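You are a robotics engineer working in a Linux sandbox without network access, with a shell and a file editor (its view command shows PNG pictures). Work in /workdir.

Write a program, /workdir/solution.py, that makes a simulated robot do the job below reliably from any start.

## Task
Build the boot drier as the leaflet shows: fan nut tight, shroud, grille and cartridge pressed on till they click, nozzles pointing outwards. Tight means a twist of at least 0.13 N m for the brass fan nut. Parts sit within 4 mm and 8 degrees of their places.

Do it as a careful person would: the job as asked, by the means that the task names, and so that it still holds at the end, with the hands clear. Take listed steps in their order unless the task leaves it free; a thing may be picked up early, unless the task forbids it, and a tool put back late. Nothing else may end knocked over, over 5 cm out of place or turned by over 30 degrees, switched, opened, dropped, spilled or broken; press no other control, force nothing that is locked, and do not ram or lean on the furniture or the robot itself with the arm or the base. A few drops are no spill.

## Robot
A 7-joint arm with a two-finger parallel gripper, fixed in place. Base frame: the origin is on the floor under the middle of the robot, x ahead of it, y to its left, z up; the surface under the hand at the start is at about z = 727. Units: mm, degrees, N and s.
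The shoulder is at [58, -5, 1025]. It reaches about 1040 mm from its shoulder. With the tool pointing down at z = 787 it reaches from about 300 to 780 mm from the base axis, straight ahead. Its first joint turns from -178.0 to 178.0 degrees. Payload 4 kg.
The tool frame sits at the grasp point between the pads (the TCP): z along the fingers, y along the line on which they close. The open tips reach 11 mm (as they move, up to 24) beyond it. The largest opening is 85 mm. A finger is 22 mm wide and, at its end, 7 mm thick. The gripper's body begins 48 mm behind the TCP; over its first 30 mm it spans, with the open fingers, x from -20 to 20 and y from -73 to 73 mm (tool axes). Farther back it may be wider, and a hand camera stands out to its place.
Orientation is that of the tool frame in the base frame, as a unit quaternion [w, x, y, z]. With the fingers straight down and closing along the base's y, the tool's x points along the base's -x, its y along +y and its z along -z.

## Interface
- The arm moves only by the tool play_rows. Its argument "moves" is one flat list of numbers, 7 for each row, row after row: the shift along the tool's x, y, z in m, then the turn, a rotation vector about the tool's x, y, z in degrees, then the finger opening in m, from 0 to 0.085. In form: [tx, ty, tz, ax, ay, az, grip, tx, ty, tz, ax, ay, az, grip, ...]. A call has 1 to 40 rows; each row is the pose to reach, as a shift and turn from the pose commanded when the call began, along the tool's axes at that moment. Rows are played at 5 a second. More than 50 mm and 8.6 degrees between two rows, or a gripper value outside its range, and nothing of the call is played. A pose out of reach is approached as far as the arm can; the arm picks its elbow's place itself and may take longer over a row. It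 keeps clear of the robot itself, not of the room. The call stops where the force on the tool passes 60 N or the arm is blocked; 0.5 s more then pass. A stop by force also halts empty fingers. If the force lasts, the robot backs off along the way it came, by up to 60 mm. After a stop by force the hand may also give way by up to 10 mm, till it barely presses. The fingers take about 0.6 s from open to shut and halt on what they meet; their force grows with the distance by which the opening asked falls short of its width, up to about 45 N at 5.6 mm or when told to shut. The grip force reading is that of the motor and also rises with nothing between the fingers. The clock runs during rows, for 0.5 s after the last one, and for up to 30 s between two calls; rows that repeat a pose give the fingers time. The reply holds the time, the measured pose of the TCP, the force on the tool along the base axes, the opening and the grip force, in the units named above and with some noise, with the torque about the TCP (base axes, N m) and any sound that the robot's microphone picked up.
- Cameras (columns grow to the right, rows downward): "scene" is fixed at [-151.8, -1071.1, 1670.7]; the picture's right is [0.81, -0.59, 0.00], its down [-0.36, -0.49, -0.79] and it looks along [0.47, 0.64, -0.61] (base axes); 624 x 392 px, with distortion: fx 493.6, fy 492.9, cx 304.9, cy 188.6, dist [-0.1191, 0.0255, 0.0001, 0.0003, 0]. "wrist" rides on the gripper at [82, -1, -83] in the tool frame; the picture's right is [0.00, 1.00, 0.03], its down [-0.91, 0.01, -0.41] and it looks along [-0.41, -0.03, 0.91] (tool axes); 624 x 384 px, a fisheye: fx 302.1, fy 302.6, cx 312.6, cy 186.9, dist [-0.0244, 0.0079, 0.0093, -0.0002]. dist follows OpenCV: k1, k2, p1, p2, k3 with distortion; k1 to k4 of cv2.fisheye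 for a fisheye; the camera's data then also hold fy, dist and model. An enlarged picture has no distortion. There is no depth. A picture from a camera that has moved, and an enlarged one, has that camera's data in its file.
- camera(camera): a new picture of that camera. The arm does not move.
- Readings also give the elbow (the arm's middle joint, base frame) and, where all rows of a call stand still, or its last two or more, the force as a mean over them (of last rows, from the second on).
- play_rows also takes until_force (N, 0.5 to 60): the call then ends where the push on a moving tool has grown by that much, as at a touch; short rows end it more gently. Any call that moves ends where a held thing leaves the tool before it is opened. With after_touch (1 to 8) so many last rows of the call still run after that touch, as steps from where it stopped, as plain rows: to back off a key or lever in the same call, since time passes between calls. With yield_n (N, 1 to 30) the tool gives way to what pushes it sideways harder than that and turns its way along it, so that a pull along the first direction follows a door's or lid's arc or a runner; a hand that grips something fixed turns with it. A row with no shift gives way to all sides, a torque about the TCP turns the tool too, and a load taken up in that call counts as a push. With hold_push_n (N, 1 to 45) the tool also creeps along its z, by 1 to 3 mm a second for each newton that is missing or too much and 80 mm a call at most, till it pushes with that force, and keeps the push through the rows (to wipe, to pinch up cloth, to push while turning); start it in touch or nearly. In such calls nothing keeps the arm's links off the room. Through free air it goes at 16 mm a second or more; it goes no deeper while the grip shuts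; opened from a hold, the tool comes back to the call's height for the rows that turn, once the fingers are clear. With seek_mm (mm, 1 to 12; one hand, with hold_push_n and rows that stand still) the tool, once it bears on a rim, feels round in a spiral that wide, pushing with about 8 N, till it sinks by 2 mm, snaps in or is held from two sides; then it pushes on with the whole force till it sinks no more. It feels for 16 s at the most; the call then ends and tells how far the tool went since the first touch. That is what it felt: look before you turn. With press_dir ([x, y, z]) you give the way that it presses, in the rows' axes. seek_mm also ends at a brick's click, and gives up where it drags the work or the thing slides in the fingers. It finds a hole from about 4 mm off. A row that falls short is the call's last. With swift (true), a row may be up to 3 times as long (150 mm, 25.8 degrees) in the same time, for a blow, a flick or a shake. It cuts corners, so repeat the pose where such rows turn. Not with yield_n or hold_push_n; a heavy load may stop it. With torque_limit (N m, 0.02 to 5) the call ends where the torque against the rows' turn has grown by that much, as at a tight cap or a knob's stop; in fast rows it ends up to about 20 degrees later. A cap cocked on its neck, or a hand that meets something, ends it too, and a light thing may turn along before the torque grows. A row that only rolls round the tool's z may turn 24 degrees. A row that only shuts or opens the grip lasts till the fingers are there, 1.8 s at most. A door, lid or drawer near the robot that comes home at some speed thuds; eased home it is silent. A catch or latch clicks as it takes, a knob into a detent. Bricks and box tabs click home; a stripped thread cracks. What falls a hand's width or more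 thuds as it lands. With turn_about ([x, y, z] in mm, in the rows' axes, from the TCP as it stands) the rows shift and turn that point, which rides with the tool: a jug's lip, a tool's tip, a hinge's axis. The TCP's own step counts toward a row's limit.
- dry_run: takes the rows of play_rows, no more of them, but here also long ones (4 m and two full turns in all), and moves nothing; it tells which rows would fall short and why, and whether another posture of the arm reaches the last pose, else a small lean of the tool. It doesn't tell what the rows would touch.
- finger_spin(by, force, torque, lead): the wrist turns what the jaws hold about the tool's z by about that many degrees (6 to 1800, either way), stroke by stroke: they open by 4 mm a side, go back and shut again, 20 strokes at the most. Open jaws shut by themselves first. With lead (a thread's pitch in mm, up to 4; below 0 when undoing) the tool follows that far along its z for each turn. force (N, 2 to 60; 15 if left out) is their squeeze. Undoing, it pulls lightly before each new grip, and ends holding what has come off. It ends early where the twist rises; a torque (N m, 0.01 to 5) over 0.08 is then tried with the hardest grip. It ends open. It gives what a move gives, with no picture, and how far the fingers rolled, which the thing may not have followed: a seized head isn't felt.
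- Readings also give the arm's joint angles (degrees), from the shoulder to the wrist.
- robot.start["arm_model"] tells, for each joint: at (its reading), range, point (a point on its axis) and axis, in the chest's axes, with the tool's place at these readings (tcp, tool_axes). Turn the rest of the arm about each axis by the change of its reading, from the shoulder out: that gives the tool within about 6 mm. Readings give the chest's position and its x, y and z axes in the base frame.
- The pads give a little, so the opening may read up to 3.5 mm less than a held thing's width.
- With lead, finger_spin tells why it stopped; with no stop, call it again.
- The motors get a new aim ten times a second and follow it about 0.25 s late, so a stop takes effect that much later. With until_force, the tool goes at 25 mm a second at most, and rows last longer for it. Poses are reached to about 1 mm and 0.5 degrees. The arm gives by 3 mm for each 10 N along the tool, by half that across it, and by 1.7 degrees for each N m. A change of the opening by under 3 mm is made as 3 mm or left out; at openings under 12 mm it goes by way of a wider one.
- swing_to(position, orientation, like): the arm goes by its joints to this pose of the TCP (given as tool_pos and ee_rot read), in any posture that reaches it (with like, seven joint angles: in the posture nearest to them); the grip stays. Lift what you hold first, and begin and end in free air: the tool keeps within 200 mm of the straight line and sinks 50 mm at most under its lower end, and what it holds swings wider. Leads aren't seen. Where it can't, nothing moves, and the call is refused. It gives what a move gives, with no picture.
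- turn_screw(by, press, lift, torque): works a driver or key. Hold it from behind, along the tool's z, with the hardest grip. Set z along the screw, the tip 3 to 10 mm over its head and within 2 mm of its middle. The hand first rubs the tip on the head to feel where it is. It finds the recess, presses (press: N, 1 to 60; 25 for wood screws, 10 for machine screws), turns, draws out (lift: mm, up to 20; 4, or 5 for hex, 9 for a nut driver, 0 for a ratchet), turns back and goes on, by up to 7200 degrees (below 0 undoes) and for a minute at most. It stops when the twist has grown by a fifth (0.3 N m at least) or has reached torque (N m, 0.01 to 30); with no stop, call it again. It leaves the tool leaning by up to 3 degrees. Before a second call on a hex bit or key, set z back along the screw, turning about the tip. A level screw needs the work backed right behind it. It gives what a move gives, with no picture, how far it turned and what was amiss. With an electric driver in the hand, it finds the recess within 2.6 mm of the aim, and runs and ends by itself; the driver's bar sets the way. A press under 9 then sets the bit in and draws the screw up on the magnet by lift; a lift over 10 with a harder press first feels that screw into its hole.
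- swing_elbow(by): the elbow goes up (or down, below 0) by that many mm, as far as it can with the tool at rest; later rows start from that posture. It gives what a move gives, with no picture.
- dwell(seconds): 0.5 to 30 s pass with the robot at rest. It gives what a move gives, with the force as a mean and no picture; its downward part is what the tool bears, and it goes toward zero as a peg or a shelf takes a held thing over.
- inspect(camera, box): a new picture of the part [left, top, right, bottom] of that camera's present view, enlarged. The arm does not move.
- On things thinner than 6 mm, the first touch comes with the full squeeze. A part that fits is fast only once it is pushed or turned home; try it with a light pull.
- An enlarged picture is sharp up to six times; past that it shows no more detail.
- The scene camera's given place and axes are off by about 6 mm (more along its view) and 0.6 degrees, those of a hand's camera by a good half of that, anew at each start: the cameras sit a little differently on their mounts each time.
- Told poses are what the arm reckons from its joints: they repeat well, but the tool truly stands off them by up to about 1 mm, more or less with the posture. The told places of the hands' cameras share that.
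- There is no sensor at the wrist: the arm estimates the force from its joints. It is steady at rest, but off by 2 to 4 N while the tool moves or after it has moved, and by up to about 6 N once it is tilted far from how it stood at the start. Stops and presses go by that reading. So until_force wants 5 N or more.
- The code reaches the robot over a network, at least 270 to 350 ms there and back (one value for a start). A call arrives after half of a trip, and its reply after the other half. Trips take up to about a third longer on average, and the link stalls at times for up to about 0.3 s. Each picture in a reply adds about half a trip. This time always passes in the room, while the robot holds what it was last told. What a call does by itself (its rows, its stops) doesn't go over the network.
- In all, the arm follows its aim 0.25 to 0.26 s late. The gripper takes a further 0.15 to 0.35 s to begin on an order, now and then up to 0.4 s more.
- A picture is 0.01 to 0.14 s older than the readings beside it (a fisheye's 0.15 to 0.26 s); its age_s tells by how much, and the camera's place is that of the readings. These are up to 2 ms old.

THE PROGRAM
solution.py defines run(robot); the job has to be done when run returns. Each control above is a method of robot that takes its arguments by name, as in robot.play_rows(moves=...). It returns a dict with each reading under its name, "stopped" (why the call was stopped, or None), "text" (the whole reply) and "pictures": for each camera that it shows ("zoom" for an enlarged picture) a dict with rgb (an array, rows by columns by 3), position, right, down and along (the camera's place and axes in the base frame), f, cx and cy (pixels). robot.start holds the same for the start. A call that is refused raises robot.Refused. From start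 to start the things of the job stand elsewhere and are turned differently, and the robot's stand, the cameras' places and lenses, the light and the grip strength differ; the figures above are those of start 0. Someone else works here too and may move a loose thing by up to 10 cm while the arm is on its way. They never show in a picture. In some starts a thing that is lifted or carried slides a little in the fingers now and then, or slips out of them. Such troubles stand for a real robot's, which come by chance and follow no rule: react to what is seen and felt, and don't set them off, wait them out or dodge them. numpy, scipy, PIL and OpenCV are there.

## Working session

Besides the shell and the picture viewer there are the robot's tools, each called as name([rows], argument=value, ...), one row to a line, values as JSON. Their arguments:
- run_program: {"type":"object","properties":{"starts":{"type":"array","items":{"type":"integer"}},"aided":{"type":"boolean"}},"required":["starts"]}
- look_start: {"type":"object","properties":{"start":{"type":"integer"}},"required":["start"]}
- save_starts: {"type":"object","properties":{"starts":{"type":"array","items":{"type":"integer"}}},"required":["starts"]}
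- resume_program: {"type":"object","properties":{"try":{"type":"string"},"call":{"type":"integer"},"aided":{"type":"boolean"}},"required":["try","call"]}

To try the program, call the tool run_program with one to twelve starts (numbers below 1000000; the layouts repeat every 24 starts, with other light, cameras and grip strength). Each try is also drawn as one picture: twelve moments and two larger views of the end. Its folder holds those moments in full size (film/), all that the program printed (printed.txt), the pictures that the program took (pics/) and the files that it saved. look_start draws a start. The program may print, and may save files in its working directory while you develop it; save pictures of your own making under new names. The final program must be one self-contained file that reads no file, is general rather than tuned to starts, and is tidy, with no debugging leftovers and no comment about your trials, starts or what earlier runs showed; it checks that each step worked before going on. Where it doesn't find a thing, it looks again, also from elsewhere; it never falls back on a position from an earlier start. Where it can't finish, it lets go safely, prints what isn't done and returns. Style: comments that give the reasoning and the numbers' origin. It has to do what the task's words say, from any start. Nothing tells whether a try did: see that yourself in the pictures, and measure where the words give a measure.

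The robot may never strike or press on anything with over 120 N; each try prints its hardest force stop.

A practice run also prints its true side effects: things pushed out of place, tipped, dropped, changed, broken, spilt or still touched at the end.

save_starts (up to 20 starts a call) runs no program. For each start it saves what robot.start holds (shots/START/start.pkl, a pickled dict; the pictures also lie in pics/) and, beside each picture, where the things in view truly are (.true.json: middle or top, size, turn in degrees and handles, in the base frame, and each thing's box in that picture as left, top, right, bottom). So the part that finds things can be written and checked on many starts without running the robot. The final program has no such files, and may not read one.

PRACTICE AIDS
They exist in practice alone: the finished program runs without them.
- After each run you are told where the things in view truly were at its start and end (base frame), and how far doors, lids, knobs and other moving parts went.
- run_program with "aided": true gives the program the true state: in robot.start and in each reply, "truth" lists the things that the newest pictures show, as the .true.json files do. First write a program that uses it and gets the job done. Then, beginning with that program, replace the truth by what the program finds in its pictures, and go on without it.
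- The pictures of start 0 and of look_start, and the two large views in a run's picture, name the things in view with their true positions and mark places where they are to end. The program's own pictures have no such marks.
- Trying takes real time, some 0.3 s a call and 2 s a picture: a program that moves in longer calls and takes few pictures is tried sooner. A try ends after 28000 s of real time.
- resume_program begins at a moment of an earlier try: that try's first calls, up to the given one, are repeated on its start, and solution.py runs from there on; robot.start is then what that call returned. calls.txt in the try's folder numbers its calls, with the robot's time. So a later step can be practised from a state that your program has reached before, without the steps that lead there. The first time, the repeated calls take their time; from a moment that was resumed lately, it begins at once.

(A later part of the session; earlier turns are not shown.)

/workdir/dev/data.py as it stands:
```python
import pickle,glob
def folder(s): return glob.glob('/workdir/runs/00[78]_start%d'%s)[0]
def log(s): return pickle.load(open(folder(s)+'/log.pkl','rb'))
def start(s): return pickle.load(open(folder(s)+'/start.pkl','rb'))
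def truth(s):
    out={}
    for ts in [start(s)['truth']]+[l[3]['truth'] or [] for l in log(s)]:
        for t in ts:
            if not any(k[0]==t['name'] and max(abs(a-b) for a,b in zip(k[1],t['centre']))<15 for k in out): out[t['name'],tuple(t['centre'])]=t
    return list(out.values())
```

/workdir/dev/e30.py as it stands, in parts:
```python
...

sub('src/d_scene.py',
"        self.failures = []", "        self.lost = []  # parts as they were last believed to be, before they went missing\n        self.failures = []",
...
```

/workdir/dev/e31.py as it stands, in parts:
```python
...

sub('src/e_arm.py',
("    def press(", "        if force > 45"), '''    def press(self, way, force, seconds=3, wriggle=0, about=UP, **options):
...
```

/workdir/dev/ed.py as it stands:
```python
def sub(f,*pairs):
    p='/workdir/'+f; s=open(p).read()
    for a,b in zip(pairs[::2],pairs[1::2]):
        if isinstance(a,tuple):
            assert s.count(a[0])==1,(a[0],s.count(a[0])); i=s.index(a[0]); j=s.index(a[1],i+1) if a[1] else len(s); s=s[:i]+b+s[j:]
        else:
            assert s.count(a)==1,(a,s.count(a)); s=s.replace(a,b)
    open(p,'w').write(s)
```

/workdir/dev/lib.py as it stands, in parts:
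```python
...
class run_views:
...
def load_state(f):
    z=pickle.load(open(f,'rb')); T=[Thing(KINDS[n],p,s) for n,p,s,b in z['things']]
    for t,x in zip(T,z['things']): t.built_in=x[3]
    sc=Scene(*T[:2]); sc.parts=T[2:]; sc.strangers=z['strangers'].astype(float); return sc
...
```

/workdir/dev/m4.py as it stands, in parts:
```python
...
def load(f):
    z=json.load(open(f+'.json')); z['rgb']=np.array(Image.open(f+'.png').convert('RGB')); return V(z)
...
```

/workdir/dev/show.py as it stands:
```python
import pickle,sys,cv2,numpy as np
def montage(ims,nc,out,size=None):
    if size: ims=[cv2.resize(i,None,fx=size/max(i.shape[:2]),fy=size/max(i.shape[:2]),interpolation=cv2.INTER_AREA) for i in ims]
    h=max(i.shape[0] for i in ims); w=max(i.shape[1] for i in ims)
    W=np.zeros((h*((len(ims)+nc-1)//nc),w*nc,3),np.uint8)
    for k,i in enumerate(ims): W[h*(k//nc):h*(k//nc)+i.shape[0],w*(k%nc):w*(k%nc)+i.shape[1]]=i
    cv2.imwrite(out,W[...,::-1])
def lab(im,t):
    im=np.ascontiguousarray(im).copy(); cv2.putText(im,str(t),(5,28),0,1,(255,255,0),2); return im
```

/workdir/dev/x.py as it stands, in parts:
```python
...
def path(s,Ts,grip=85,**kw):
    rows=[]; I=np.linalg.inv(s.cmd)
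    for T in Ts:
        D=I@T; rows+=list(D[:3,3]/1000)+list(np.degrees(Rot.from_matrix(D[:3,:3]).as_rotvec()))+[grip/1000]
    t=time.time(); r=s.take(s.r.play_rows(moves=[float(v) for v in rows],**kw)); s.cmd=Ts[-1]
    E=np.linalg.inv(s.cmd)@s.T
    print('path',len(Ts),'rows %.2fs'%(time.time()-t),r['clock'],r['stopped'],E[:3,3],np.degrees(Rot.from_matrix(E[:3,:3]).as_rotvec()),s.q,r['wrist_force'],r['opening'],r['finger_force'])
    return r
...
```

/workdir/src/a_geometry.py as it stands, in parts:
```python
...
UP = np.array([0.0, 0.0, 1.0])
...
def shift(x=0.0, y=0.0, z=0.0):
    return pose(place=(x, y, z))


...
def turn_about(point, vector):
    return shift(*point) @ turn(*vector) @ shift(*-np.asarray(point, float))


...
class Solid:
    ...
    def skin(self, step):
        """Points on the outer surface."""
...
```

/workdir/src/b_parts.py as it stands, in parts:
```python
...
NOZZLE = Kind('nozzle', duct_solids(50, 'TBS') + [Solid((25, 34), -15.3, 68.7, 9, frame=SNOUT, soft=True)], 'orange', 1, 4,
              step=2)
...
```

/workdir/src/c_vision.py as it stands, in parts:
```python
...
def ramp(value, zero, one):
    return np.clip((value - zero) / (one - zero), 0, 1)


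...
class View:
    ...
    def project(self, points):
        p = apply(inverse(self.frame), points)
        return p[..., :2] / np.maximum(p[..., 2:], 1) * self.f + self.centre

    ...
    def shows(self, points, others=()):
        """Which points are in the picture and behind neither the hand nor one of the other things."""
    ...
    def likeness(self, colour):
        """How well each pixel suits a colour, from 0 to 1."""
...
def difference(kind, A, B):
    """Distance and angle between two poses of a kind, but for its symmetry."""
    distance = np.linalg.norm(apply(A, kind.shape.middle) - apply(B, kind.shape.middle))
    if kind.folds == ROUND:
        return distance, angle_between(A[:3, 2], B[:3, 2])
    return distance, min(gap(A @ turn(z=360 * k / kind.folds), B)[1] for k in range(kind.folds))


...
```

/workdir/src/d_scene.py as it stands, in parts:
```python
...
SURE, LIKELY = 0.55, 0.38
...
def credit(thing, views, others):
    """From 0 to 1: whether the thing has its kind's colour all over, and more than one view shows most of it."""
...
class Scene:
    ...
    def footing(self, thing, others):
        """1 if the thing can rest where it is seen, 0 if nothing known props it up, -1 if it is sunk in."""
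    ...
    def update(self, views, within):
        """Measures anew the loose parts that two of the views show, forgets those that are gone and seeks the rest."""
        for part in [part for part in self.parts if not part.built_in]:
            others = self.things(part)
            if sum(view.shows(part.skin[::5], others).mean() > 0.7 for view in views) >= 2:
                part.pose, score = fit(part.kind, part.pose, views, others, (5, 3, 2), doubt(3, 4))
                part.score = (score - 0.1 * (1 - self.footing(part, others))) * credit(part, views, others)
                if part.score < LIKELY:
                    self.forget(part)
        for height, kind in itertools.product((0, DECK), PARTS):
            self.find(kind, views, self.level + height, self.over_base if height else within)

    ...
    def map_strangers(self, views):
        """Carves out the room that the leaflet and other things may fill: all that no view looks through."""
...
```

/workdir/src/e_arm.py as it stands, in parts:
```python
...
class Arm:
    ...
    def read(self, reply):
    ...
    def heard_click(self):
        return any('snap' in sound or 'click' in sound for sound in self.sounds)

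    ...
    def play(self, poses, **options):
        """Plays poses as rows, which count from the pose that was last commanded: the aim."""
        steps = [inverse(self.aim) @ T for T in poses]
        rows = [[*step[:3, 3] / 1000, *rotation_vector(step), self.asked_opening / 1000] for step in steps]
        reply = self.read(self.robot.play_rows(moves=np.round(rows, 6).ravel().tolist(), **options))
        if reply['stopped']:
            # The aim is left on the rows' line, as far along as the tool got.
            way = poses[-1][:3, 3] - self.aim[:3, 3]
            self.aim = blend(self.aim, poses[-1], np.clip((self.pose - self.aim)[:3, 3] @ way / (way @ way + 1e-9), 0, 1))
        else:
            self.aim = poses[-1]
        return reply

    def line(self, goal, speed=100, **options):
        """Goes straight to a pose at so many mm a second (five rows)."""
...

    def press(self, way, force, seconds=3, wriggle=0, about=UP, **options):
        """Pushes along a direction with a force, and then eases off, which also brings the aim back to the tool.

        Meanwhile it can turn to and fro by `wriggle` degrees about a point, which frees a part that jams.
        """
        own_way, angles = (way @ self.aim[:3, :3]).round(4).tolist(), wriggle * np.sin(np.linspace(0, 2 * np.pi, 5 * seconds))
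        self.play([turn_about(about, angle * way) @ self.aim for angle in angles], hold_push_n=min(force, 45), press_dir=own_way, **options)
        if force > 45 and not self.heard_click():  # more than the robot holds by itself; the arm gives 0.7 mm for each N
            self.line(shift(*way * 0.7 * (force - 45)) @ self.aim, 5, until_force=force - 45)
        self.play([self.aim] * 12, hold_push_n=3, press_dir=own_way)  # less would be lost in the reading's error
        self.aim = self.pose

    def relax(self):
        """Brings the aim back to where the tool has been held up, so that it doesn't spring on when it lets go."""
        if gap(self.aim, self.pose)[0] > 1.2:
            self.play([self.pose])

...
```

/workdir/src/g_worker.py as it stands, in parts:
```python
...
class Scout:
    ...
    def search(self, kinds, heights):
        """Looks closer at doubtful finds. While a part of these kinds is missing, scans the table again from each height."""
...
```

View /workdir/m.png

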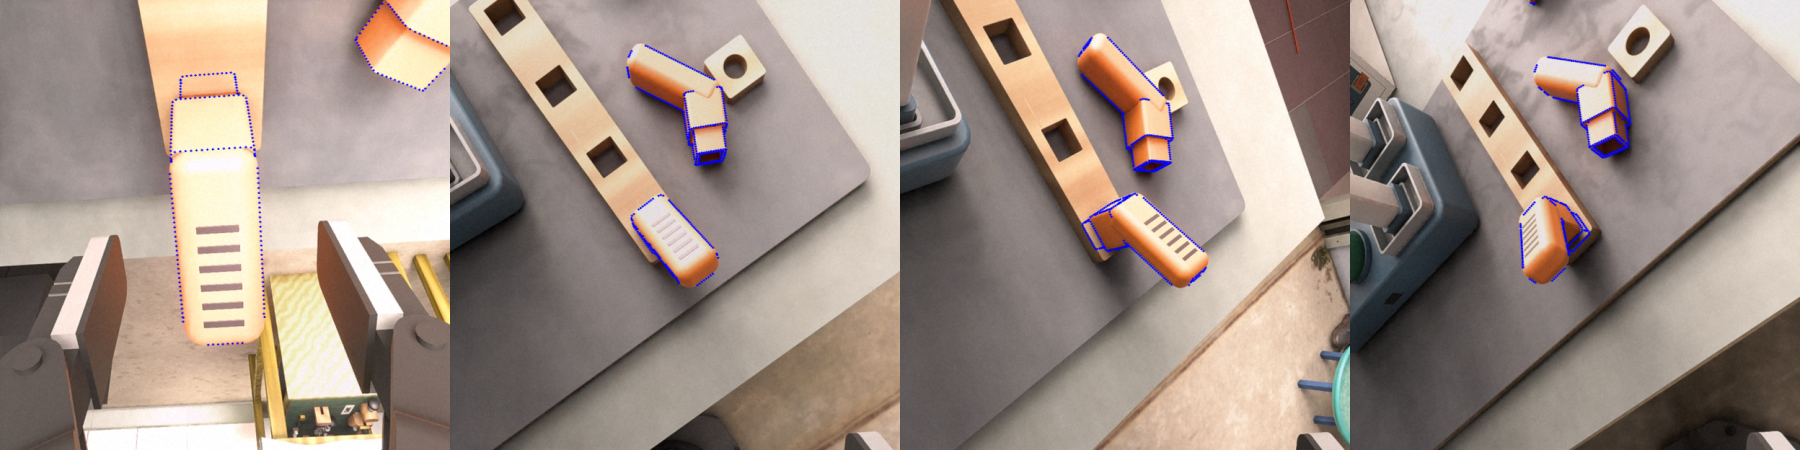

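```bash
cd /workdir; sed -n '1,/^class Match/p' src/c_vision.py; sed -n '/^def templates/,$p' src/c_vision.py
```

```text
# ---------------------------------------------------------------------------
# Vision. A thing is found by matching its outline, as seen from all sides,
# against the edges of a picture. It is measured by moving its model until the
# model's edges lie on those of all pictures that show it.
# ---------------------------------------------------------------------------

# Hue range (degrees) and least saturation of the coloured things, once the table is made grey.
COLOURS = {'orange': (10, 50, 0.30), 'yellow': (30, 70, 0.25), 'wood': (15, 60, 0.15), 'green': (100, 170, 0.25),
           'blue': (175, 230, 0.15), 'purple': (250, 320, 0.20)}
BINS = 8  # directions of an edge
TILE = 16  # a search covers so many cells each way at a time


def ramp(value, zero, one):
    return np.clip((value - zero) / (one - zero), 0, 1)


def sample(image, at):
    at = at.astype(np.float32)
    return cv2.remap(image, at[..., 0], at[..., 1], cv2.INTER_LINEAR, borderMode=cv2.BORDER_REPLICATE)


class View:
    """An enlarged picture of the hand camera, which is free of distortion, and the hand that is in it."""

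    def __init__(self, picture, mount_error, white, gripper):
        u, _, vt = np.linalg.svd(np.c_[picture['right'], picture['down'], picture['along']])
        self.told = pose(u @ vt, picture['position'])
        self.frame = self.told @ mount_error
        # The told centre counts from the picture's corner, OpenCV from the middle of the first pixel.
        self.f, self.centre = picture['f'], np.array([picture['cx'], picture['cy']]) - 0.5
        self.rgb, self.white, self.gripper = np.asarray(picture['rgb']), white, gripper
        self.size = np.array(self.rgb.shape[1::-1])
        self.image = cv2.GaussianBlur(self.rgb.astype(np.float32), (0, 0), 0.8)
        self.grain = np.percentile(np.linalg.norm(self.image[::3, 2:] - self.image[::3, :-2], axis=2), 40) + 0.5
        self.colours = {}

    @property
    def eye(self):
        return self.frame[:3, 3]

    def project(self, points):
        p = apply(inverse(self.frame), points)
        return p[..., :2] / np.maximum(p[..., 2:], 1) * self.f + self.centre

    def rays(self, pixels):
        return unit(np.c_[(pixels - self.centre) / self.f, np.ones(len(pixels))] @ self.frame[:3, :3].T)

    def covers(self, point, radius):
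        """Whether a part of this ball is in the picture."""
        distance = length(point - self.eye)
        return distance < 2 * radius or np.all(np.abs(self.project(point) - self.size / 2) < self.size / 2 + radius * self.f / distance)

    def shows(self, points, others=()):
        """Which points are in the picture and behind neither the hand nor one of the other things."""
        at = self.project(points)
        seen = np.all((at > 3) & (at < self.size - 4), 1)
        sight = unit(points - self.eye)
        for other in (self.gripper, *others):
            way = other.middle - self.eye
            near = seen & (way @ way - (sight @ way) ** 2 < other.kind.shape.radius ** 2)
            if near.any():
                into = inverse(other.pose)
                depth = -0.7 if other is self.gripper else 1.0
                seen[near] = ~other.kind.marks.hides(apply(into, points[near]), apply(into, self.eye), depth)
        return seen

    def inset(self, shape, where, pixels):
        """How far pixels lie inside a shape's silhouette."""
        inset = np.full(len(pixels), -np.inf)
        for corners in shape.hulls:
            hull = cv2.convexHull(self.project(apply(where, corners)).astype(np.float32))[:, 0].astype(float)
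            sides = np.roll(hull, -1, 0) - hull
            real = length(sides) > 0.05
            inward = unit(sides[real, ::-1] * (-1, 1))
            inset = np.maximum(inset, np.min(pixels @ inward.T - np.sum(hull[real] * inward, 1), 1, initial=np.inf))
        return inset

    def silhouettes(self, things):
        """A mask of these things and the fingers."""
        mask = np.zeros(self.size[::-1], np.uint8)
        shown = [(t.kind.shape, t.pose) for t in things if self.covers(t.middle, t.kind.shape.radius)]
        for shape, where in (*shown, (self.gripper.kind.marks, self.gripper.pose)):
            for corners in shape.hulls:
                hull = np.clip(self.project(apply(where, corners)), -3e4, 3e4).astype(np.int32)
                cv2.fillConvexPoly(mask, cv2.convexHull(hull), 1)
        return mask

    def likeness(self, colour):
        """How well each pixel suits a colour, from 0 to 1."""
        if colour not in self.colours:
            hue, saturation, value = cv2.split(cv2.cvtColor((self.image / self.white + 8).astype(np.float32),
                                                            cv2.COLOR_RGB2HSV))
            if colour in COLOURS:
                low, high, least = COLOURS[colour]
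                suits = ramp(np.minimum(hue - low, high - hue), -8, 0) * ramp(saturation, least / 2, least)
                # Where the colour's strongest channel is burnt out, hue and saturation say nothing against it.
                suits = np.maximum(suits, 0.9 * ramp(self.image[..., round((low + high) / 240) % 3], 240, 250))
            else:
                suits = ramp(saturation, 0.45, 0.3) if colour else np.ones_like(value)
            self.colours = dict([*self.colours.items(), (colour, suits)][-2:])  # more would fill the memory
        return self.colours[colour]

    def edgels(self):
        """Pixel, unit gradient and strength of each point on an edge of the picture."""
        dx, dy = (cv2.Sobel(self.image, cv2.CV_32F, *order) for order in ((1, 0), (0, 1)))
        y, x = np.nonzero(cv2.Canny(dx.astype(np.int16), dy.astype(np.int16), 8 * self.grain, 16 * self.grain,
                                    L2gradient=True))
        dx, dy = dx[y, x], dy[y, x]
        angle = np.arctan2(2 * np.sum(dx * dy, 1), np.sum(dx * dx - dy * dy, 1)) / 2
        step = np.sqrt(np.sum(dx * dx + dy * dy, 1)) / 4
        return np.c_[x, y].astype(float), np.c_[np.cos(angle), np.sin(angle)], self.strength(step)

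    def strength(self, step):
        """The weight, from 0 to 1, of a step in colour across two pixels."""
        return step ** 2 / (step ** 2 + (3 * self.grain) ** 2)

    def contour(self, shape, where, others):
        p, t = shape.contour(apply(inverse(where), self.eye))
        p, t = apply(where, p), t @ where[:3, :3].T
        # Points that fall together in the picture count once.
        apart = np.unique(np.round(self.project(p) / 2) @ (1, 1e5), return_index=True)[1]
        seen = apart[self.shows(p[apart], others)]
        return p[seen], t[seen]

    def edges_beside(self, shape, where, others, colour, reach):
        """For each visible edge point of a model: the way across, and where the picture has edges along that way."""
        p, t = self.contour(shape, where, others)
        if len(p) < 6:
            return None
        across = unit(np.cross(t, p - self.eye))
        at = self.project(p)
        per_mm, along = self.project(p + across) - at, 2 * unit(self.project(p + t) - at)[:, None]
        pixel = 1 / np.median(length(per_mm))
        last = max(int(reach / pixel), 3) + 2
        offsets = np.arange(-last, last + 1) * pixel
        line = at[:, None] + per_mm[:, None] * offsets[:, None]
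        before, here, after = (sample(self.image, line + side * along) for side in (-1, 0, 1))
        mean = (before + here + after) / 3
        step = length(mean[:, 2:] - mean[:, :-2])
        a, b, c = step[:, :-2], step[:, 1:-1], step[:, 2:]
        askew = length(after - before)[:, 2:-2]
        weights = ((b > a) & (b >= c)) * self.strength(b) * ramp(askew / (b + self.grain), 1.1, 0.6)
        # An edge has the thing's colour on one side; that of the silhouette has it inside, and seldom outside too.
        inset, beside = self.inset(shape, where, np.r_[at, at + unit(per_mm)]).reshape(2, -1)
        outer = inset < 0.1
        suits = sample(self.likeness(colour), line)
        inside, outside = np.where((beside > inset)[:, None], (suits[:, 4:], suits[:, :-4]), (suits[:, :-4], suits[:, 4:]))
        weights *= 0.15 + 0.85 * np.where(outer[:, None], inside * (1 - 0.3 * outside * (colour in COLOURS)),
                                          np.maximum(inside, outside))
        offsets = offsets[2:-2] + pixel * np.clip((c - a) / np.maximum(2 * (2 * b - a - c), 1e-6), -1, 1)
        # Of several edges the boldest draws most.
        pulls = weights * np.sqrt(b / np.max(b * (weights > 0.2) + self.grain, 1, keepdims=True))
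        best = np.argsort(-pulls * (1 - 0.5 * np.abs(offsets) / (last * pixel)), 1)[:, :6]
        # An edge just inside the silhouette can't be told from it.
        clear = outer | (inset > 2.5)
        return [v[clear] for v in (p, across, outer, np.full(len(p), pixel), np.tile(self.frame, (len(p), 1, 1)),
                                   *(np.take_along_axis(v, best, 1) for v in (offsets, weights, pulls)))]


class Match:
def templates(kind, lean):
    """The kind's outline from every side within `lean` of its top and at every roll, on a grid of cells.

    Gives a sparse matrix with one row for each, their rotations into the camera's axes, the size
    of a cell and the number of cells from the middle to the border.
    """
    shape, count, side = kind.shape, 48, 14
    cell = shape.radius / (side - 1.5)
    turns, columns, runs = [], [], []
    for polar in np.arange(0, lean + 1, 15 if kind.folds == ROUND else 18):
        round_about = 360 / kind.folds if kind.folds else 0
        for azimuth in spaced(0, round_about, 20 / max(np.sin(np.radians(polar)), 0.01)):
            camera = shift(*shape.middle) @ turn(z=azimuth) @ turn(y=polar) @ shift(z=450) @ turn(x=180)
            p, t = shape.contour(camera[:3, 3])
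            run = np.cumsum(length(np.cross(t, camera[:3, 2])))
            some = np.searchsorted(run, spaced(0, run[-1], run[-1] / count))
            a, b = ((q[:, 0] + 1j * q[:, 1]) * 450 / q[:, 2] / cell
                    for q in (apply(inverse(camera), p[some] + ahead * t[some]) for ahead in (0, 1)))
            for roll in spaced(0, 360, 10 if kind.folds else 10 / max(np.sin(np.radians(polar)), 0.01)):
                spin = np.exp(1j * np.radians(roll))
                x, y = (np.clip(np.round(part(a * spin)), -side, side) + side for part in (np.real, np.imag))
                way = np.round(np.angle((b - a) * spin) / np.pi * BINS) % BINS
                columns.append((way * (2 * side + 1) + y) * (2 * side + 1) + x)
                turns.append((turn(z=roll) @ inverse(camera))[:3, :3])
                runs.append(run[-1])
    rows = np.repeat(np.arange(len(turns)), count)
    # A side with few edges is the more easily matched by chance, so it counts for less.
    worth = np.repeat((np.array(runs) / max(runs)) ** 0.3 / count, count).astype(np.float32)
    matrix = sparse.csr_matrix((worth, (rows, np.concatenate(columns).astype(int))),
                               (len(turns), BINS * (2 * side + 1) ** 2))
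    return matrix, np.array(turns), cell, side


def loose_edges(view, colour, known):
    """Rays to both ends, and the strength, of each bit of edge in that colour which no known thing explains."""
    at, normal, strength = view.edgels
    x, y = at.astype(int).T
    strength = strength * cv2.dilate(view.likeness(colour), None, iterations=2)[y, x]
    explained = view.silhouettes(thing for thing in known if thing.kind not in (MAT, BASE, DISH))
    for thing in known:
        if view.covers(thing.middle, thing.kind.shape.radius):
            p, t = view.contour(thing.kind.shape, thing.pose, ())
            cv2.polylines(explained, np.round(view.project(np.stack([p - 2 * t, p + 2 * t], 1))).astype(np.int32), False, 1)
    keep = (strength > 0.25) & (cv2.dilate(explained, None)[y, x] == 0)
    return view.rays(at[keep]), view.rays(at[keep] + normal[keep, ::-1] * (-1, 1)), strength[keep]


def match_tile(kind, lean, view, edges, middle):
    """The poses near a point at which the kind's outline suits the loose edges best, with their scores."""
    matrix, turns, cell, side = templates(kind, lean)
    distance = np.linalg.norm(middle - view.eye)
    axes = turn(*aligning(view.frame[:3, 2], middle - view.eye))[:3, :3] @ view.frame[:3, :3]
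    width = TILE + 2 * side
    near = edges[0] @ axes[:, 2] > np.cos(0.72 * width * cell / distance)
    edges = [values[near] for values in edges]
    a, b = ((rays @ axes[:, :2]) / (rays @ axes[:, 2:]) * distance / cell for rays in edges[:2])
    index = np.round(a + width // 2).astype(int)
    inside = np.all((index >= 0) & (index < width), 1)
    way = np.round(np.arctan2(*(b - a)[inside].T[::-1]) / np.pi * BINS).astype(int) % BINS
    field = np.zeros((BINS, width, width), np.float32)
    np.maximum.at(field, (way, index[inside, 1], index[inside, 0]), edges[2][inside])
    if field.max(0).sum() < 35:
        return []
    # The templates are coarse, so an edge also counts a little in the next direction and the next cell.
    for axis in range(3):
        field = np.maximum(field, 0.6 * ndimage.maximum_filter1d(field, 3, axis, mode='nearest' if axis else 'wrap'))
    # In a tangle of edges every outline finds some, so the tangle's own level is taken off.
    field -= 0.6 * ndimage.uniform_filter(field.mean(0), 5)
    windows = np.lib.stride_tricks.sliding_window_view(field, (TILE, TILE), (1, 2))
    scores = matrix @ windows.reshape(-1, TILE * TILE)
    cells, best = scores.argmax(1), scores.max(1)
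    found = []
    for i in np.argsort(-best)[:25]:
        if best[i] > max(0.3, 0.75 * best.max()):
            place = middle + axes[:, :2] @ (np.array(divmod(cells[i], TILE)[::-1]) - TILE // 2) * cell
            found.append((best[i], pose(axes @ turns[i], place) @ shift(*-kind.shape.middle), view))
    return found


def proposals(kind, views, known, level, lean=180, within=lambda points: True):
    """Rough poses of a kind, best first, wherever the views show loose edges near a level."""
    found, stride, tiles = [], TILE * templates(kind, lean)[2], {}
    for view in views:
        edges = loose_edges(view, kind.colour, known)
        rays = edges[0][edges[0][:, 2] < -0.3]
        spots = view.eye + rays * (level - view.eye[2]) / rays[:, 2:]
        spots = spots[np.broadcast_to(within(spots), len(spots))]
        around = [np.round(spots[:, :2] / stride + step) @ (1, 1j) for step in itertools.product((-0.3, 0.3), repeat=2)]
        for tile, count in zip(*np.unique(around, return_counts=True)):
            if count > 30:
                tiles.setdefault((tile.real * stride, tile.imag * stride, level), []).append((view, edges))
    for middle, seen in tiles.items():
        # The two views that have the tile nearest to their middle will do.
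        for view, edges in sorted(seen, key=lambda s: length(s[0].project(middle) - s[0].size * (0.5, 0.45)))[:2]:
            found += match_tile(kind, lean, view, edges, np.array(middle))
    return sorted(found, key=lambda f: -f[0])


def difference(kind, A, B):
    """Distance and angle between two poses of a kind, but for its symmetry."""
    distance = np.linalg.norm(apply(A, kind.shape.middle) - apply(B, kind.shape.middle))
    if kind.folds == ROUND:
        return distance, angle_between(A[:3, 2], B[:3, 2])
    return distance, min(gap(A @ turn(z=360 * k / kind.folds), B)[1] for k in range(kind.folds))


def in_depth(kind, where, eye, views, others, span):
    """Slides a pose along the line of sight of the view that proposed it until the other views agree."""
    match = Match(kind, where, views, others, 0.7 * span)
    way = unit(match.pivot - eye)
    blur = kind.shape.radius / 30 + 0.5
    score, depth = max((match.score(match.across @ way * depth, blur) - 0.02 * abs(depth) / span, depth)
                       for depth in spaced(-span, span, blur))
    return shift(*way * depth) @ where, score
```

```bash
cd /workdir/dev; cat > t9.py <<'E'
from lib import *
V=run_views('024_start114'); T=V[146].things
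for t in [t for t in T if t.kind is NOZZLE][:2]:
  for i in (144,145,146):
    v=V[i]; sk=t.skin[::3]; x,y=v.project(sk[v.shows(sk)]).round().astype(int).T
    px=v.image[y,x]; lk=v.likeness('orange')[y,x]
    print(i,v.white,lk.mean().round(2),'bad px',np.percentile(px[lk<.3],[10,50,90],axis=0).round().tolist(),'max',np.percentile(v.image.reshape(-1,3),99.9,axis=0).round())
for d in sorted(glob.glob('/workdir/runs/02[14]*')+glob.glob('/workdir/runs/018*')+glob.glob('/workdir/runs/015*')):
    d=d.split('/')[-1]
    try: V=run_views(d)
    except Exception: continue
    M=np.array([np.percentile(v.image[::2,::2].reshape(-1,3),99.5,axis=0) for v in V[0:22:2]])
    print(d,V[5].white,M.max(0).round(),np.median(M,0).round())
E
OMP_NUM_THREADS=1 python t9.py
```

```text
144 [1.06 0.99 0.94] 0.41 bad px [[223.0, 205.0, 185.0], [230.0, 221.0, 216.0], [232.0, 223.0, 226.0]] max [234. 230. 226.]
145 [1.06 0.99 0.94] 0.9 bad px [[161.0, 129.0, 121.0], [178.0, 148.0, 132.0], [237.0, 216.0, 185.0]] max [255. 249. 240.]
146 [1.06 0.99 0.94] 0.66 bad px [[190.0, 168.0, 154.0], [233.0, 219.0, 194.0], [236.0, 227.0, 225.0]] max [237. 233. 234.]
144 [1.06 0.99 0.94] 0.57 bad px [[224.0, 200.0, 169.0], [230.0, 210.0, 179.0], [232.0, 214.0, 185.0]] max [234. 230. 226.]
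145 [1.06 0.99 0.94] 0.95 bad px [[216.0, 190.0, 163.0], [221.0, 193.0, 171.0], [226.0, 196.0, 179.0]] max [255. 249. 240.]
146 [1.06 0.99 0.94] 0.51 bad px [[224.0, 199.0, 173.0], [234.0, 224.0, 208.0], [236.0, 228.0, 227.0]] max [237. 233. 234.]
015_start48 [1.01 1.02 0.96] [255. 255. 255.] [247. 243. 225.]
015_start51 [1.06 0.99 0.95] [255. 255. 251.] [241. 237. 229.]
015_start70 [1.01 1.01 0.96] [255. 255. 254.] [243. 214. 207.]
018_start72 [1.   0.98 1.01] [255. 255. 255.] [255. 255. 255.]
018_start73 [1.06 0.95 0.99] [255. 255. 255.] [255. 255. 255.]
018_start75 [1.   0.99 1.01] [255. 255. 255.] [254. 235. 247.]
018_start77 [1.05 1.03 0.91] [255. 255. 246.] [255. 253. 212.]
018_start85 [0.96 1.06 0.98] [255. 255. 255.] [250. 254. 240.]
018_start94 [0.96 1.02 1.01] [255. 253. 255.] [224. 204. 200.]
021_start100 [0.99 1.04 0.97] [242. 242. 221.] [224. 224. 206.]
021_start101 [0.99 1.01 0.99] [255. 255. 255.] [255. 255. 255.]
021_start102 [0.98 1.03 0.99] [255. 255. 254.] [235. 233. 238.]
021_start103 [0.93 1.02 1.05] [248. 245. 248.] [228. 220. 229.]
021_start104 [1.04 1.02 0.94] [223. 213. 206.] [205. 193. 176.]
021_start106 [0.99 1.03 0.97] [255. 255. 254.] [242. 242. 222.]
021_start107 [1.   1.02 0.97] [255. 255. 255.] [254. 251. 251.]
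021_start97 [1.01 0.99 1.  ] [255. 254. 255.] [248. 234. 234.]
021_start98 [0.98 1.03 0.99] [255. 255. 255.] [244. 248. 233.]
024_start108 [0.98 1.01 1.  ] [255. 255. 255.] [235. 228. 214.]
024_start110 [0.99 1.01 0.99] [254. 248. 249.] [244. 236. 238.]
024_start111 [1.03 0.98 0.99] [255. 255. 255.] [255. 254. 250.]
024_start112 [1.   1.01 0.99] [255. 255. 255.] [240. 245. 244.]
024_start113 [1.07 1.04 0.87] [255. 255. 241.] [250. 249. 195.]
024_start114 [1.06 0.99 0.94] [255. 255. 255.] [244. 241. 233.]
024_start115 [0.98 1.01 1.  ] [255. 255. 255.] [248. 227. 220.]
024_start116 [1.01 0.98 1.01] [255. 255. 255.] [249. 246. 253.]
024_start117 [1.02 1.04 0.93] [255. 255. 253.] [254. 253. 229.]
024_start119 [0.95 0.99 1.05] [255. 255. 255.] [238. 209. 226.]
```

```bash
cd /workdir; python - <<'E'
import sys; sys.path.insert(0,'dev')
from ed import sub
sub('src/c_vision.py', """                # Where the colour's strongest channel is burnt out, hue and saturation say nothing against it.
                suits = np.maximum(suits, 0.9 * ramp(self.image[..., round((low + high) / 240) % 3], 240, 250))
""", """                # Where the colour's strongest channel is burnt out, hue and saturation say nothing against it.
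                # The camera's gain can put that ceiling well below 255.
                channel = self.image[..., round((low + high) / 240) % 3]
                suits = np.maximum(suits, 0.9 * ramp(channel / max(np.percentile(channel[::3, ::3], 99.8), 200), 0.93, 0.97))
""")
sub('src/d_scene.py', """                part.score = (score - 0.1 * (1 - self.footing(part, others))) * credit(part, views, others)
""", """                # Glare can hide the colour, so that is not held against a part that was sure.
                part.score = (score - 0.1 * (1 - self.footing(part, others))) * (part.score > SURE or credit(part, views, others))
""")
E
cd dev; cat > surv.py <<'E'
import sys,os
src=sys.argv[1]
import lib
from lib import *
if src!='src':
    for f in sorted(glob.glob('/workdir/%s/*.py'%src)): exec(compile(open(f).read(),f,'exec'),lib.__dict__)
    lib.KINDS={k.name:k for k in (lib.MAT,lib.BASE,*lib.PARTS)}
from lib import *
from multiprocessing import Pool
def one(d):
    t=time.time(); D='/workdir/runs/'+d; n=min(int(f.split('state')[-1][:-4]) for f in glob.glob(D+'/state*')); ref=load_state(D+'/state%d.pkl'%n); z=pickle.load(open(D+'/state%d.pkl'%n,'rb'))
    vs=run_views(d)[3:18]
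    for v in vs: v.frame=v.told@z['err']
    sc=Scene(ref.mat,ref.base); sc.map_strangers(vs); sc.update(vs,sc.in_the_open); out=''
    same=lambda p,q:p.kind is q.kind and np.all(np.less(difference(p.kind,p.pose,q.pose),(5,12)))
    for p in ref.parts:
        q=[q for q in sc.parts if same(p,q)]
        if not q: out+=' -%s'%p.kind.name
        elif q[0].score<.55: out+=' %s %.2f'%(p.kind.name,q[0].score)
    for q in sc.parts:
        if not any(same(p,q) for p in ref.parts): out+=' +%s %.2f'%(q.kind.name,q.score)
    return '%s %.0fs%s'%(d,time.time()-t,out)
D=sys.argv[2:] or [d.split('/')[-1] for d in sorted(glob.glob('/workdir/runs/02[14]*')+glob.glob('/workdir/runs/01[58]*')) if d[-3:] not in('105','115')]
for r in Pool(1).imap(one,D): print(r,flush=True)
E
(OMP_NUM_THREADS=1 python surv.py src > surv_new.out 2>&1 &) ; (OMP_NUM_THREADS=1 python surv.py old/src024 > surv_old.out 2>&1 &) ; sleep 5
cd ../runs/024_start116; awk '/plan nozzle/{f=1} f' out.txt | grep -v 'built' | cut -c1-150 | sed -n '/^#77[0-9]/,/^#86[0-9]/p'; awk '$1>=796 && $1<=806' moves.txt | sed "s/ T \[[^]]*\]//; s/play_rows //; s/ q \[[^]]*\]//" | grep -v dwell | cut -c1-260
```

```text
796 1743.1 {'until_force': 10} 6 [ 0.19  0.08 27.    0.    0.    0.    0.  ] -> [563.5, -235.0, 1041.6] F [0.4, -2.9, -1.3] 34.0 {}
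799 1747.9 {} 1 [-2.88 -0.85  1.95 -0.76  0.46 -0.7   0.  ] -> [561.2, -234.1, 1040.4] F [0.3, -1.2, 0.6] 34.0 {}
800 1749.8 {'until_force': 8} 12 [ 0.22  0.04 27.    0.    0.    0.    0.  ] -> [561.3, -234.3, 1036.4] F [-0.1, -1.7, 2.4] 34.0 {'stopped': 'stopped in row 5: FORCE'}
801 1767.2 {'hold_push_n': 10, 'press_dir': [0.0081, 0.0014, 1.0], 'seek_mm': 3} 5 [0. 0. 0. 0. 0. 0. 0.] -> [561.8, -236.4, 1036.4] F [-0.1, 1.1, 8.8] 34.0 {'the tool went since the first touch': '[0.4, -2.1, 0.0]'}
802 1770.4 {'hold_push_n': 3, 'press_dir': [0.0081, 0.0014, 1.0]} 12 [0. 0. 0. 0. 0. 0. 0.] -> [560.9, -237.5, 1036.7] F [-1.0, -2.2, 3.3] 34.0 {}
803 1772.8 {'until_force': 10} 7 [  0.14   0.27 -33.19   0.     0.     0.     0.  ] -> [560.1, -237.6, 1069.0] F [0.0, -0.3, -1.1] 34.0 {}
804 1774.3 {} 1 [-0.37 -3.78 -1.26  0.05 -0.01  0.03  0.  ] -> [559.7, -234.2, 1069.7] F [-0.4, -0.3, -0.6] 34.0 {}
```

```bash
cd /workdir/runs/024_start116; awk '{n=substr($1,2)+0} n>=780 && n<=860 || /^Tr/' out.txt | grep -v built | cut -c1-150; python - <<'E'
import cv2,glob,numpy as np,re
ns=[int(l.split()[2][:3]) for l in open('out.txt') if re.match(r'#\d+ \S+ \d\d\d_',l) and 790<=int(l.split()[0][1:])<=815]
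ims=[cv2.resize(cv2.imread(glob.glob('d%03d_*'%n)[0]),(500,500)) for n in ns[:3]]
cv2.imwrite('/workdir/m.png',np.hstack(ims))
E
```

```text
#781 1708s/2073 update 3 base 0.78 mat 0.67 noz 0.59 MISSING ['nozzle']
#781 1708s/2073 plan nozzle 1.63 34 4.86 1.07 56 56 short duct
#787 1723s/2080 086_pick v123 0.72 [ 0.17 -0.1   0.07] 0.27
#794 1738s/2094 held 0.58 0.58 [ 0.2  -0.02  0.71] [-0.17  0.52  0.16]
#794 1738s/2094 087_seat v124 0.38 [-0.23  0.37 -0.01] [ 0.17 -0.19 -0.96]
#798 1744s/2102 held 0.64 0.64 [-0.05  0.26  0.05] [0.09 0.06 0.14]
#798 1744s/2102 088_seat v125 0.41 [-2.4  -0.06 -0.01] [-0.71 -0.46  0.55]
Trouble: the nozzle did not go in
#806 1776s/2173 held 0.62 0.62 [ 0.18 -0.06 -0.23] [ 0.02  0.01 -0.08]
#806 1776s/2173 089_seat v126 0.34 [ 2.85 -0.7  -0.02] [-0.1  -0.54  0.06]
#810 1783s/2182 held 0.52 0.52 [-0.26 -0.26  0.27] [ 0.08 -0.04  0.12]
#810 1783s/2182 090_seat v127 0.27 [-1.51  0.53 -0.02] [-0.11 -0.53 -0.12]
#812 1789s/2193 off [-0.04 -0.04  0.59] []
#817 1797s/2203 091_done v128 0.75 [0.79 0.08 0.07] [-0.49 -2.62  0.07]
#828 1817s/2218 base 0.59 [ 0.69  0.53 -0.46] [ 0.01 -0.17  0.49]
#839 1842s/2240 update 3 base 0.78 mat 0.67 noz 0.51 MISSING []
#839 1842s/2241 plan nozzle 5.03 34 43.57 43.74 56 56 short duct
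#845 1862s/2250 092_pick v135 0.2 [-5.86 -3.82 -0.18] 3.99
Trouble: the nozzle is not where it was seen
#858 1886s/2264 update 3 base 0.78 mat 0.67  MISSING []
#858 1886s/2267 plan nozzle 5.99 32 29.43 59.96 54 54 mat
```

View /workdir/m.png

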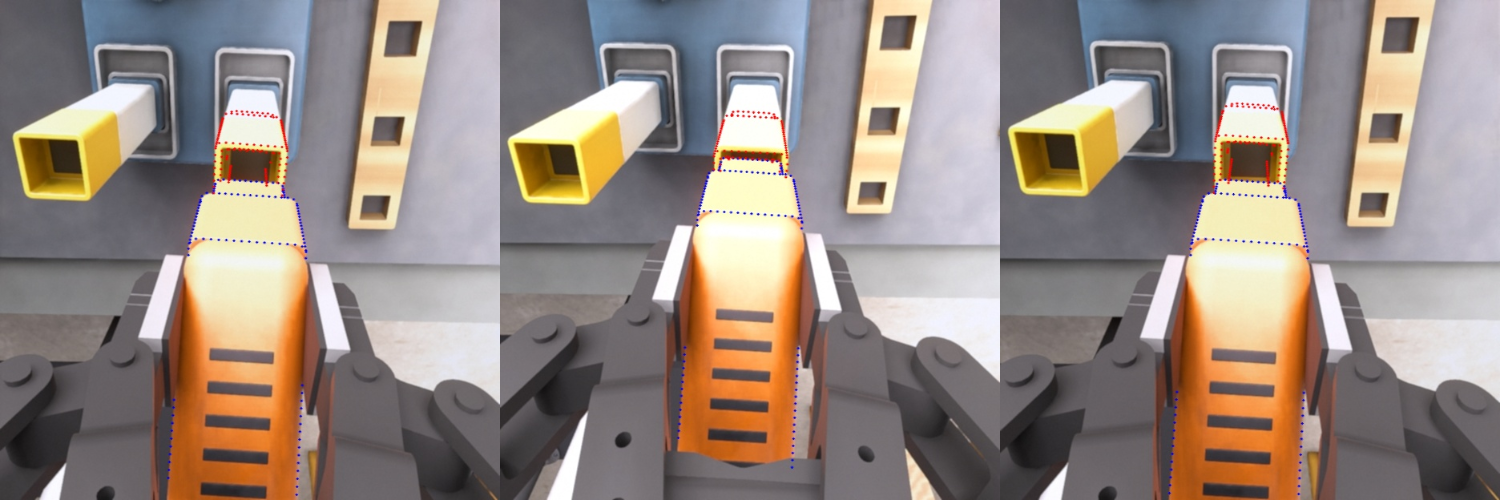

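```bash
cd /workdir; python - <<'E'
import glob,re,numpy as np
F=[]
for f in glob.glob('runs/02[14]*/moves.txt'):
    for l in open(f):
        if 'swing_to' in l:
            F.append((np.linalg.norm(eval(re.search(r'F (\[.*?\])',l)[1])).round(1),f[5:17],l.split()[0]))
F.sort(reverse=True); print(len(F),[(float(a),b[9:],c) for a,b,c in F[:24]])
D=[]
for f in glob.glob('runs/02[14]*/out.txt'):
    last=-99
    for l in open(f):
        m=re.match(r'#(\d+) \S+ \d+_seat v\d+ (\S+) \[(.*?)\]',l)
        if m:
            n=int(m[1])
            if n-last<=5: D.append((round(float(np.linalg.norm(np.array(m[3].split(),float))),1),float(m[2]),f[14:17],n))
            last=n
D.sort(reverse=True); print(len(D),np.percentile([d[0] for d in D],[50,90,97]),D[:12])
E
```

```text
5362 [(23.2, '114', '991'), (19.7, '98/', '1284'), (19.0, '101', '1278'), (17.5, '114', '987'), (17.5, '114', '975'), (17.0, '98/', '1279'), (16.4, '114', '978'), (13.0, '104', '1270'), (12.7, '98/', '1257'), (8.5, '102', '653'), (7.3, '98/', '1283'), (7.3, '104', '1368'), (7.3, '104', '1339'), (7.3, '104', '1093'), (7.2, '98/', '65'), (7.1, '104', '1418'), (7.1, '104', '1369'), (7.0, '98/', '927'), (7.0, '104', '1371'), (6.9, '104', '1167'), (6.8, '98/', '87'), (6.8, '104', '801'), (6.8, '104', '1115'), (6.8, '104', '1009')]
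407 [0.2 0.5 1.3] [(5.6, 0.4, '100', 699), (3.9, 0.55, '106', 375), (3.3, 0.43, '101', 668), (2.4, 0.58, '111', 1014), (2.4, 0.41, '116', 798), (2.2, 0.71, '112', 1014), (2.2, 0.63, '111', 1207), (2.2, 0.44, '101', 1172), (1.8, 0.64, '116', 616), (1.6, 0.27, '116', 810), (1.5, 0.44, '100', 703), (1.4, 0.68, '113', 576)]
```

```bash
cd /workdir; grep -n 'class Thing' -A12 src/*.py | cut -c1-200; python - <<'E'
import sys; sys.path.insert(0,'dev')
from ed import sub
sub('src/e_arm.py', ('    def press(self', '    def relax'), '''    def press(self, way, forces, limit=np.inf, seconds=1, wriggle=0, about=UP, **options):
        """Pushes along a direction with each force in turn, till it clicks or the tool has gone beyond a limit.

        Meanwhile it can turn to and fro by `wriggle` degrees about a point, which frees a part that jams.
        It eases off in the end, which also brings the aim back to the tool.
        """
        own_way, angles = (way @ self.aim[:3, :3]).round(4).tolist(), wriggle * np.sin(np.linspace(0, 2 * np.pi, 5 * seconds))
        start = self.pose
        for force in forces:
            if force > 45:  # more than the robot holds by itself; the arm gives 0.7 mm for each N
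                self.line(shift(*way * 0.7 * (force - 45)) @ self.aim, 5, until_force=force - 45)
            else:
                self.play([turn_about(about, angle * way) @ self.aim for angle in angles], hold_push_n=force, press_dir=own_way, **options)
            if self.heard_click() or (self.pose - start)[:3, 3] @ way > limit:
                break
        self.play([self.aim] * 12, hold_push_n=3, press_dir=own_way)  # less would be lost in the reading's error
        self.aim = self.pose

''')
E
sed -n '/def press/,/def jaws/p' src/e_arm.py | tail -12; cat dev/ed.py
```

```text
src/b_parts.py:21:class Thing:
src/b_parts.py-22-    def __init__(self, kind, where, score=0.0):
src/b_parts.py-23-        self.kind, self.pose, self.score = kind, where, score
src/b_parts.py-24-        self.clicked = self.built_in = self.fetched = False
src/b_parts.py-25-
src/b_parts.py-26-    @property
src/b_parts.py-27-    def middle(self):
src/b_parts.py-28-        return apply(self.pose, self.kind.shape.middle)
src/b_parts.py-29-
src/b_parts.py-30-    @property
src/b_parts.py-31-    def skin(self):
src/b_parts.py-32-        return apply(self.pose, self.kind.shape.skin)
src/b_parts.py-33-
                self.play([turn_about(about, angle * way) @ self.aim for angle in angles], hold_push_n=force, press_dir=own_way, **options)
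            if self.heard_click() or (self.pose - start)[:3, 3] @ way > limit:
                break
        self.play([self.aim] * 12, hold_push_n=3, press_dir=own_way)  # less would be lost in the reading's error
        self.aim = self.pose

    def relax(self):
        """Brings the aim back to where the tool has been held up, so that it doesn't spring on when it lets go."""
        if gap(self.aim, self.pose)[0] > 1.2:
            self.play([self.pose])

    def jaws(self, opening):
def sub(f,*pairs):
    p='/workdir/'+f; s=open(p).read()
    for a,b in zip(pairs[::2],pairs[1::2]):
        if isinstance(a,tuple):
            assert s.count(a[0])==1,(a[0],s.count(a[0])); i=s.index(a[0]); j=s.index(a[1],i+1) if a[1] else len(s); s=s[:i]+b+s[j:]
        else:
            assert s.count(a)==1,(a,s.count(a)); s=s.replace(a,b)
    open(p,'w').write(s)
```

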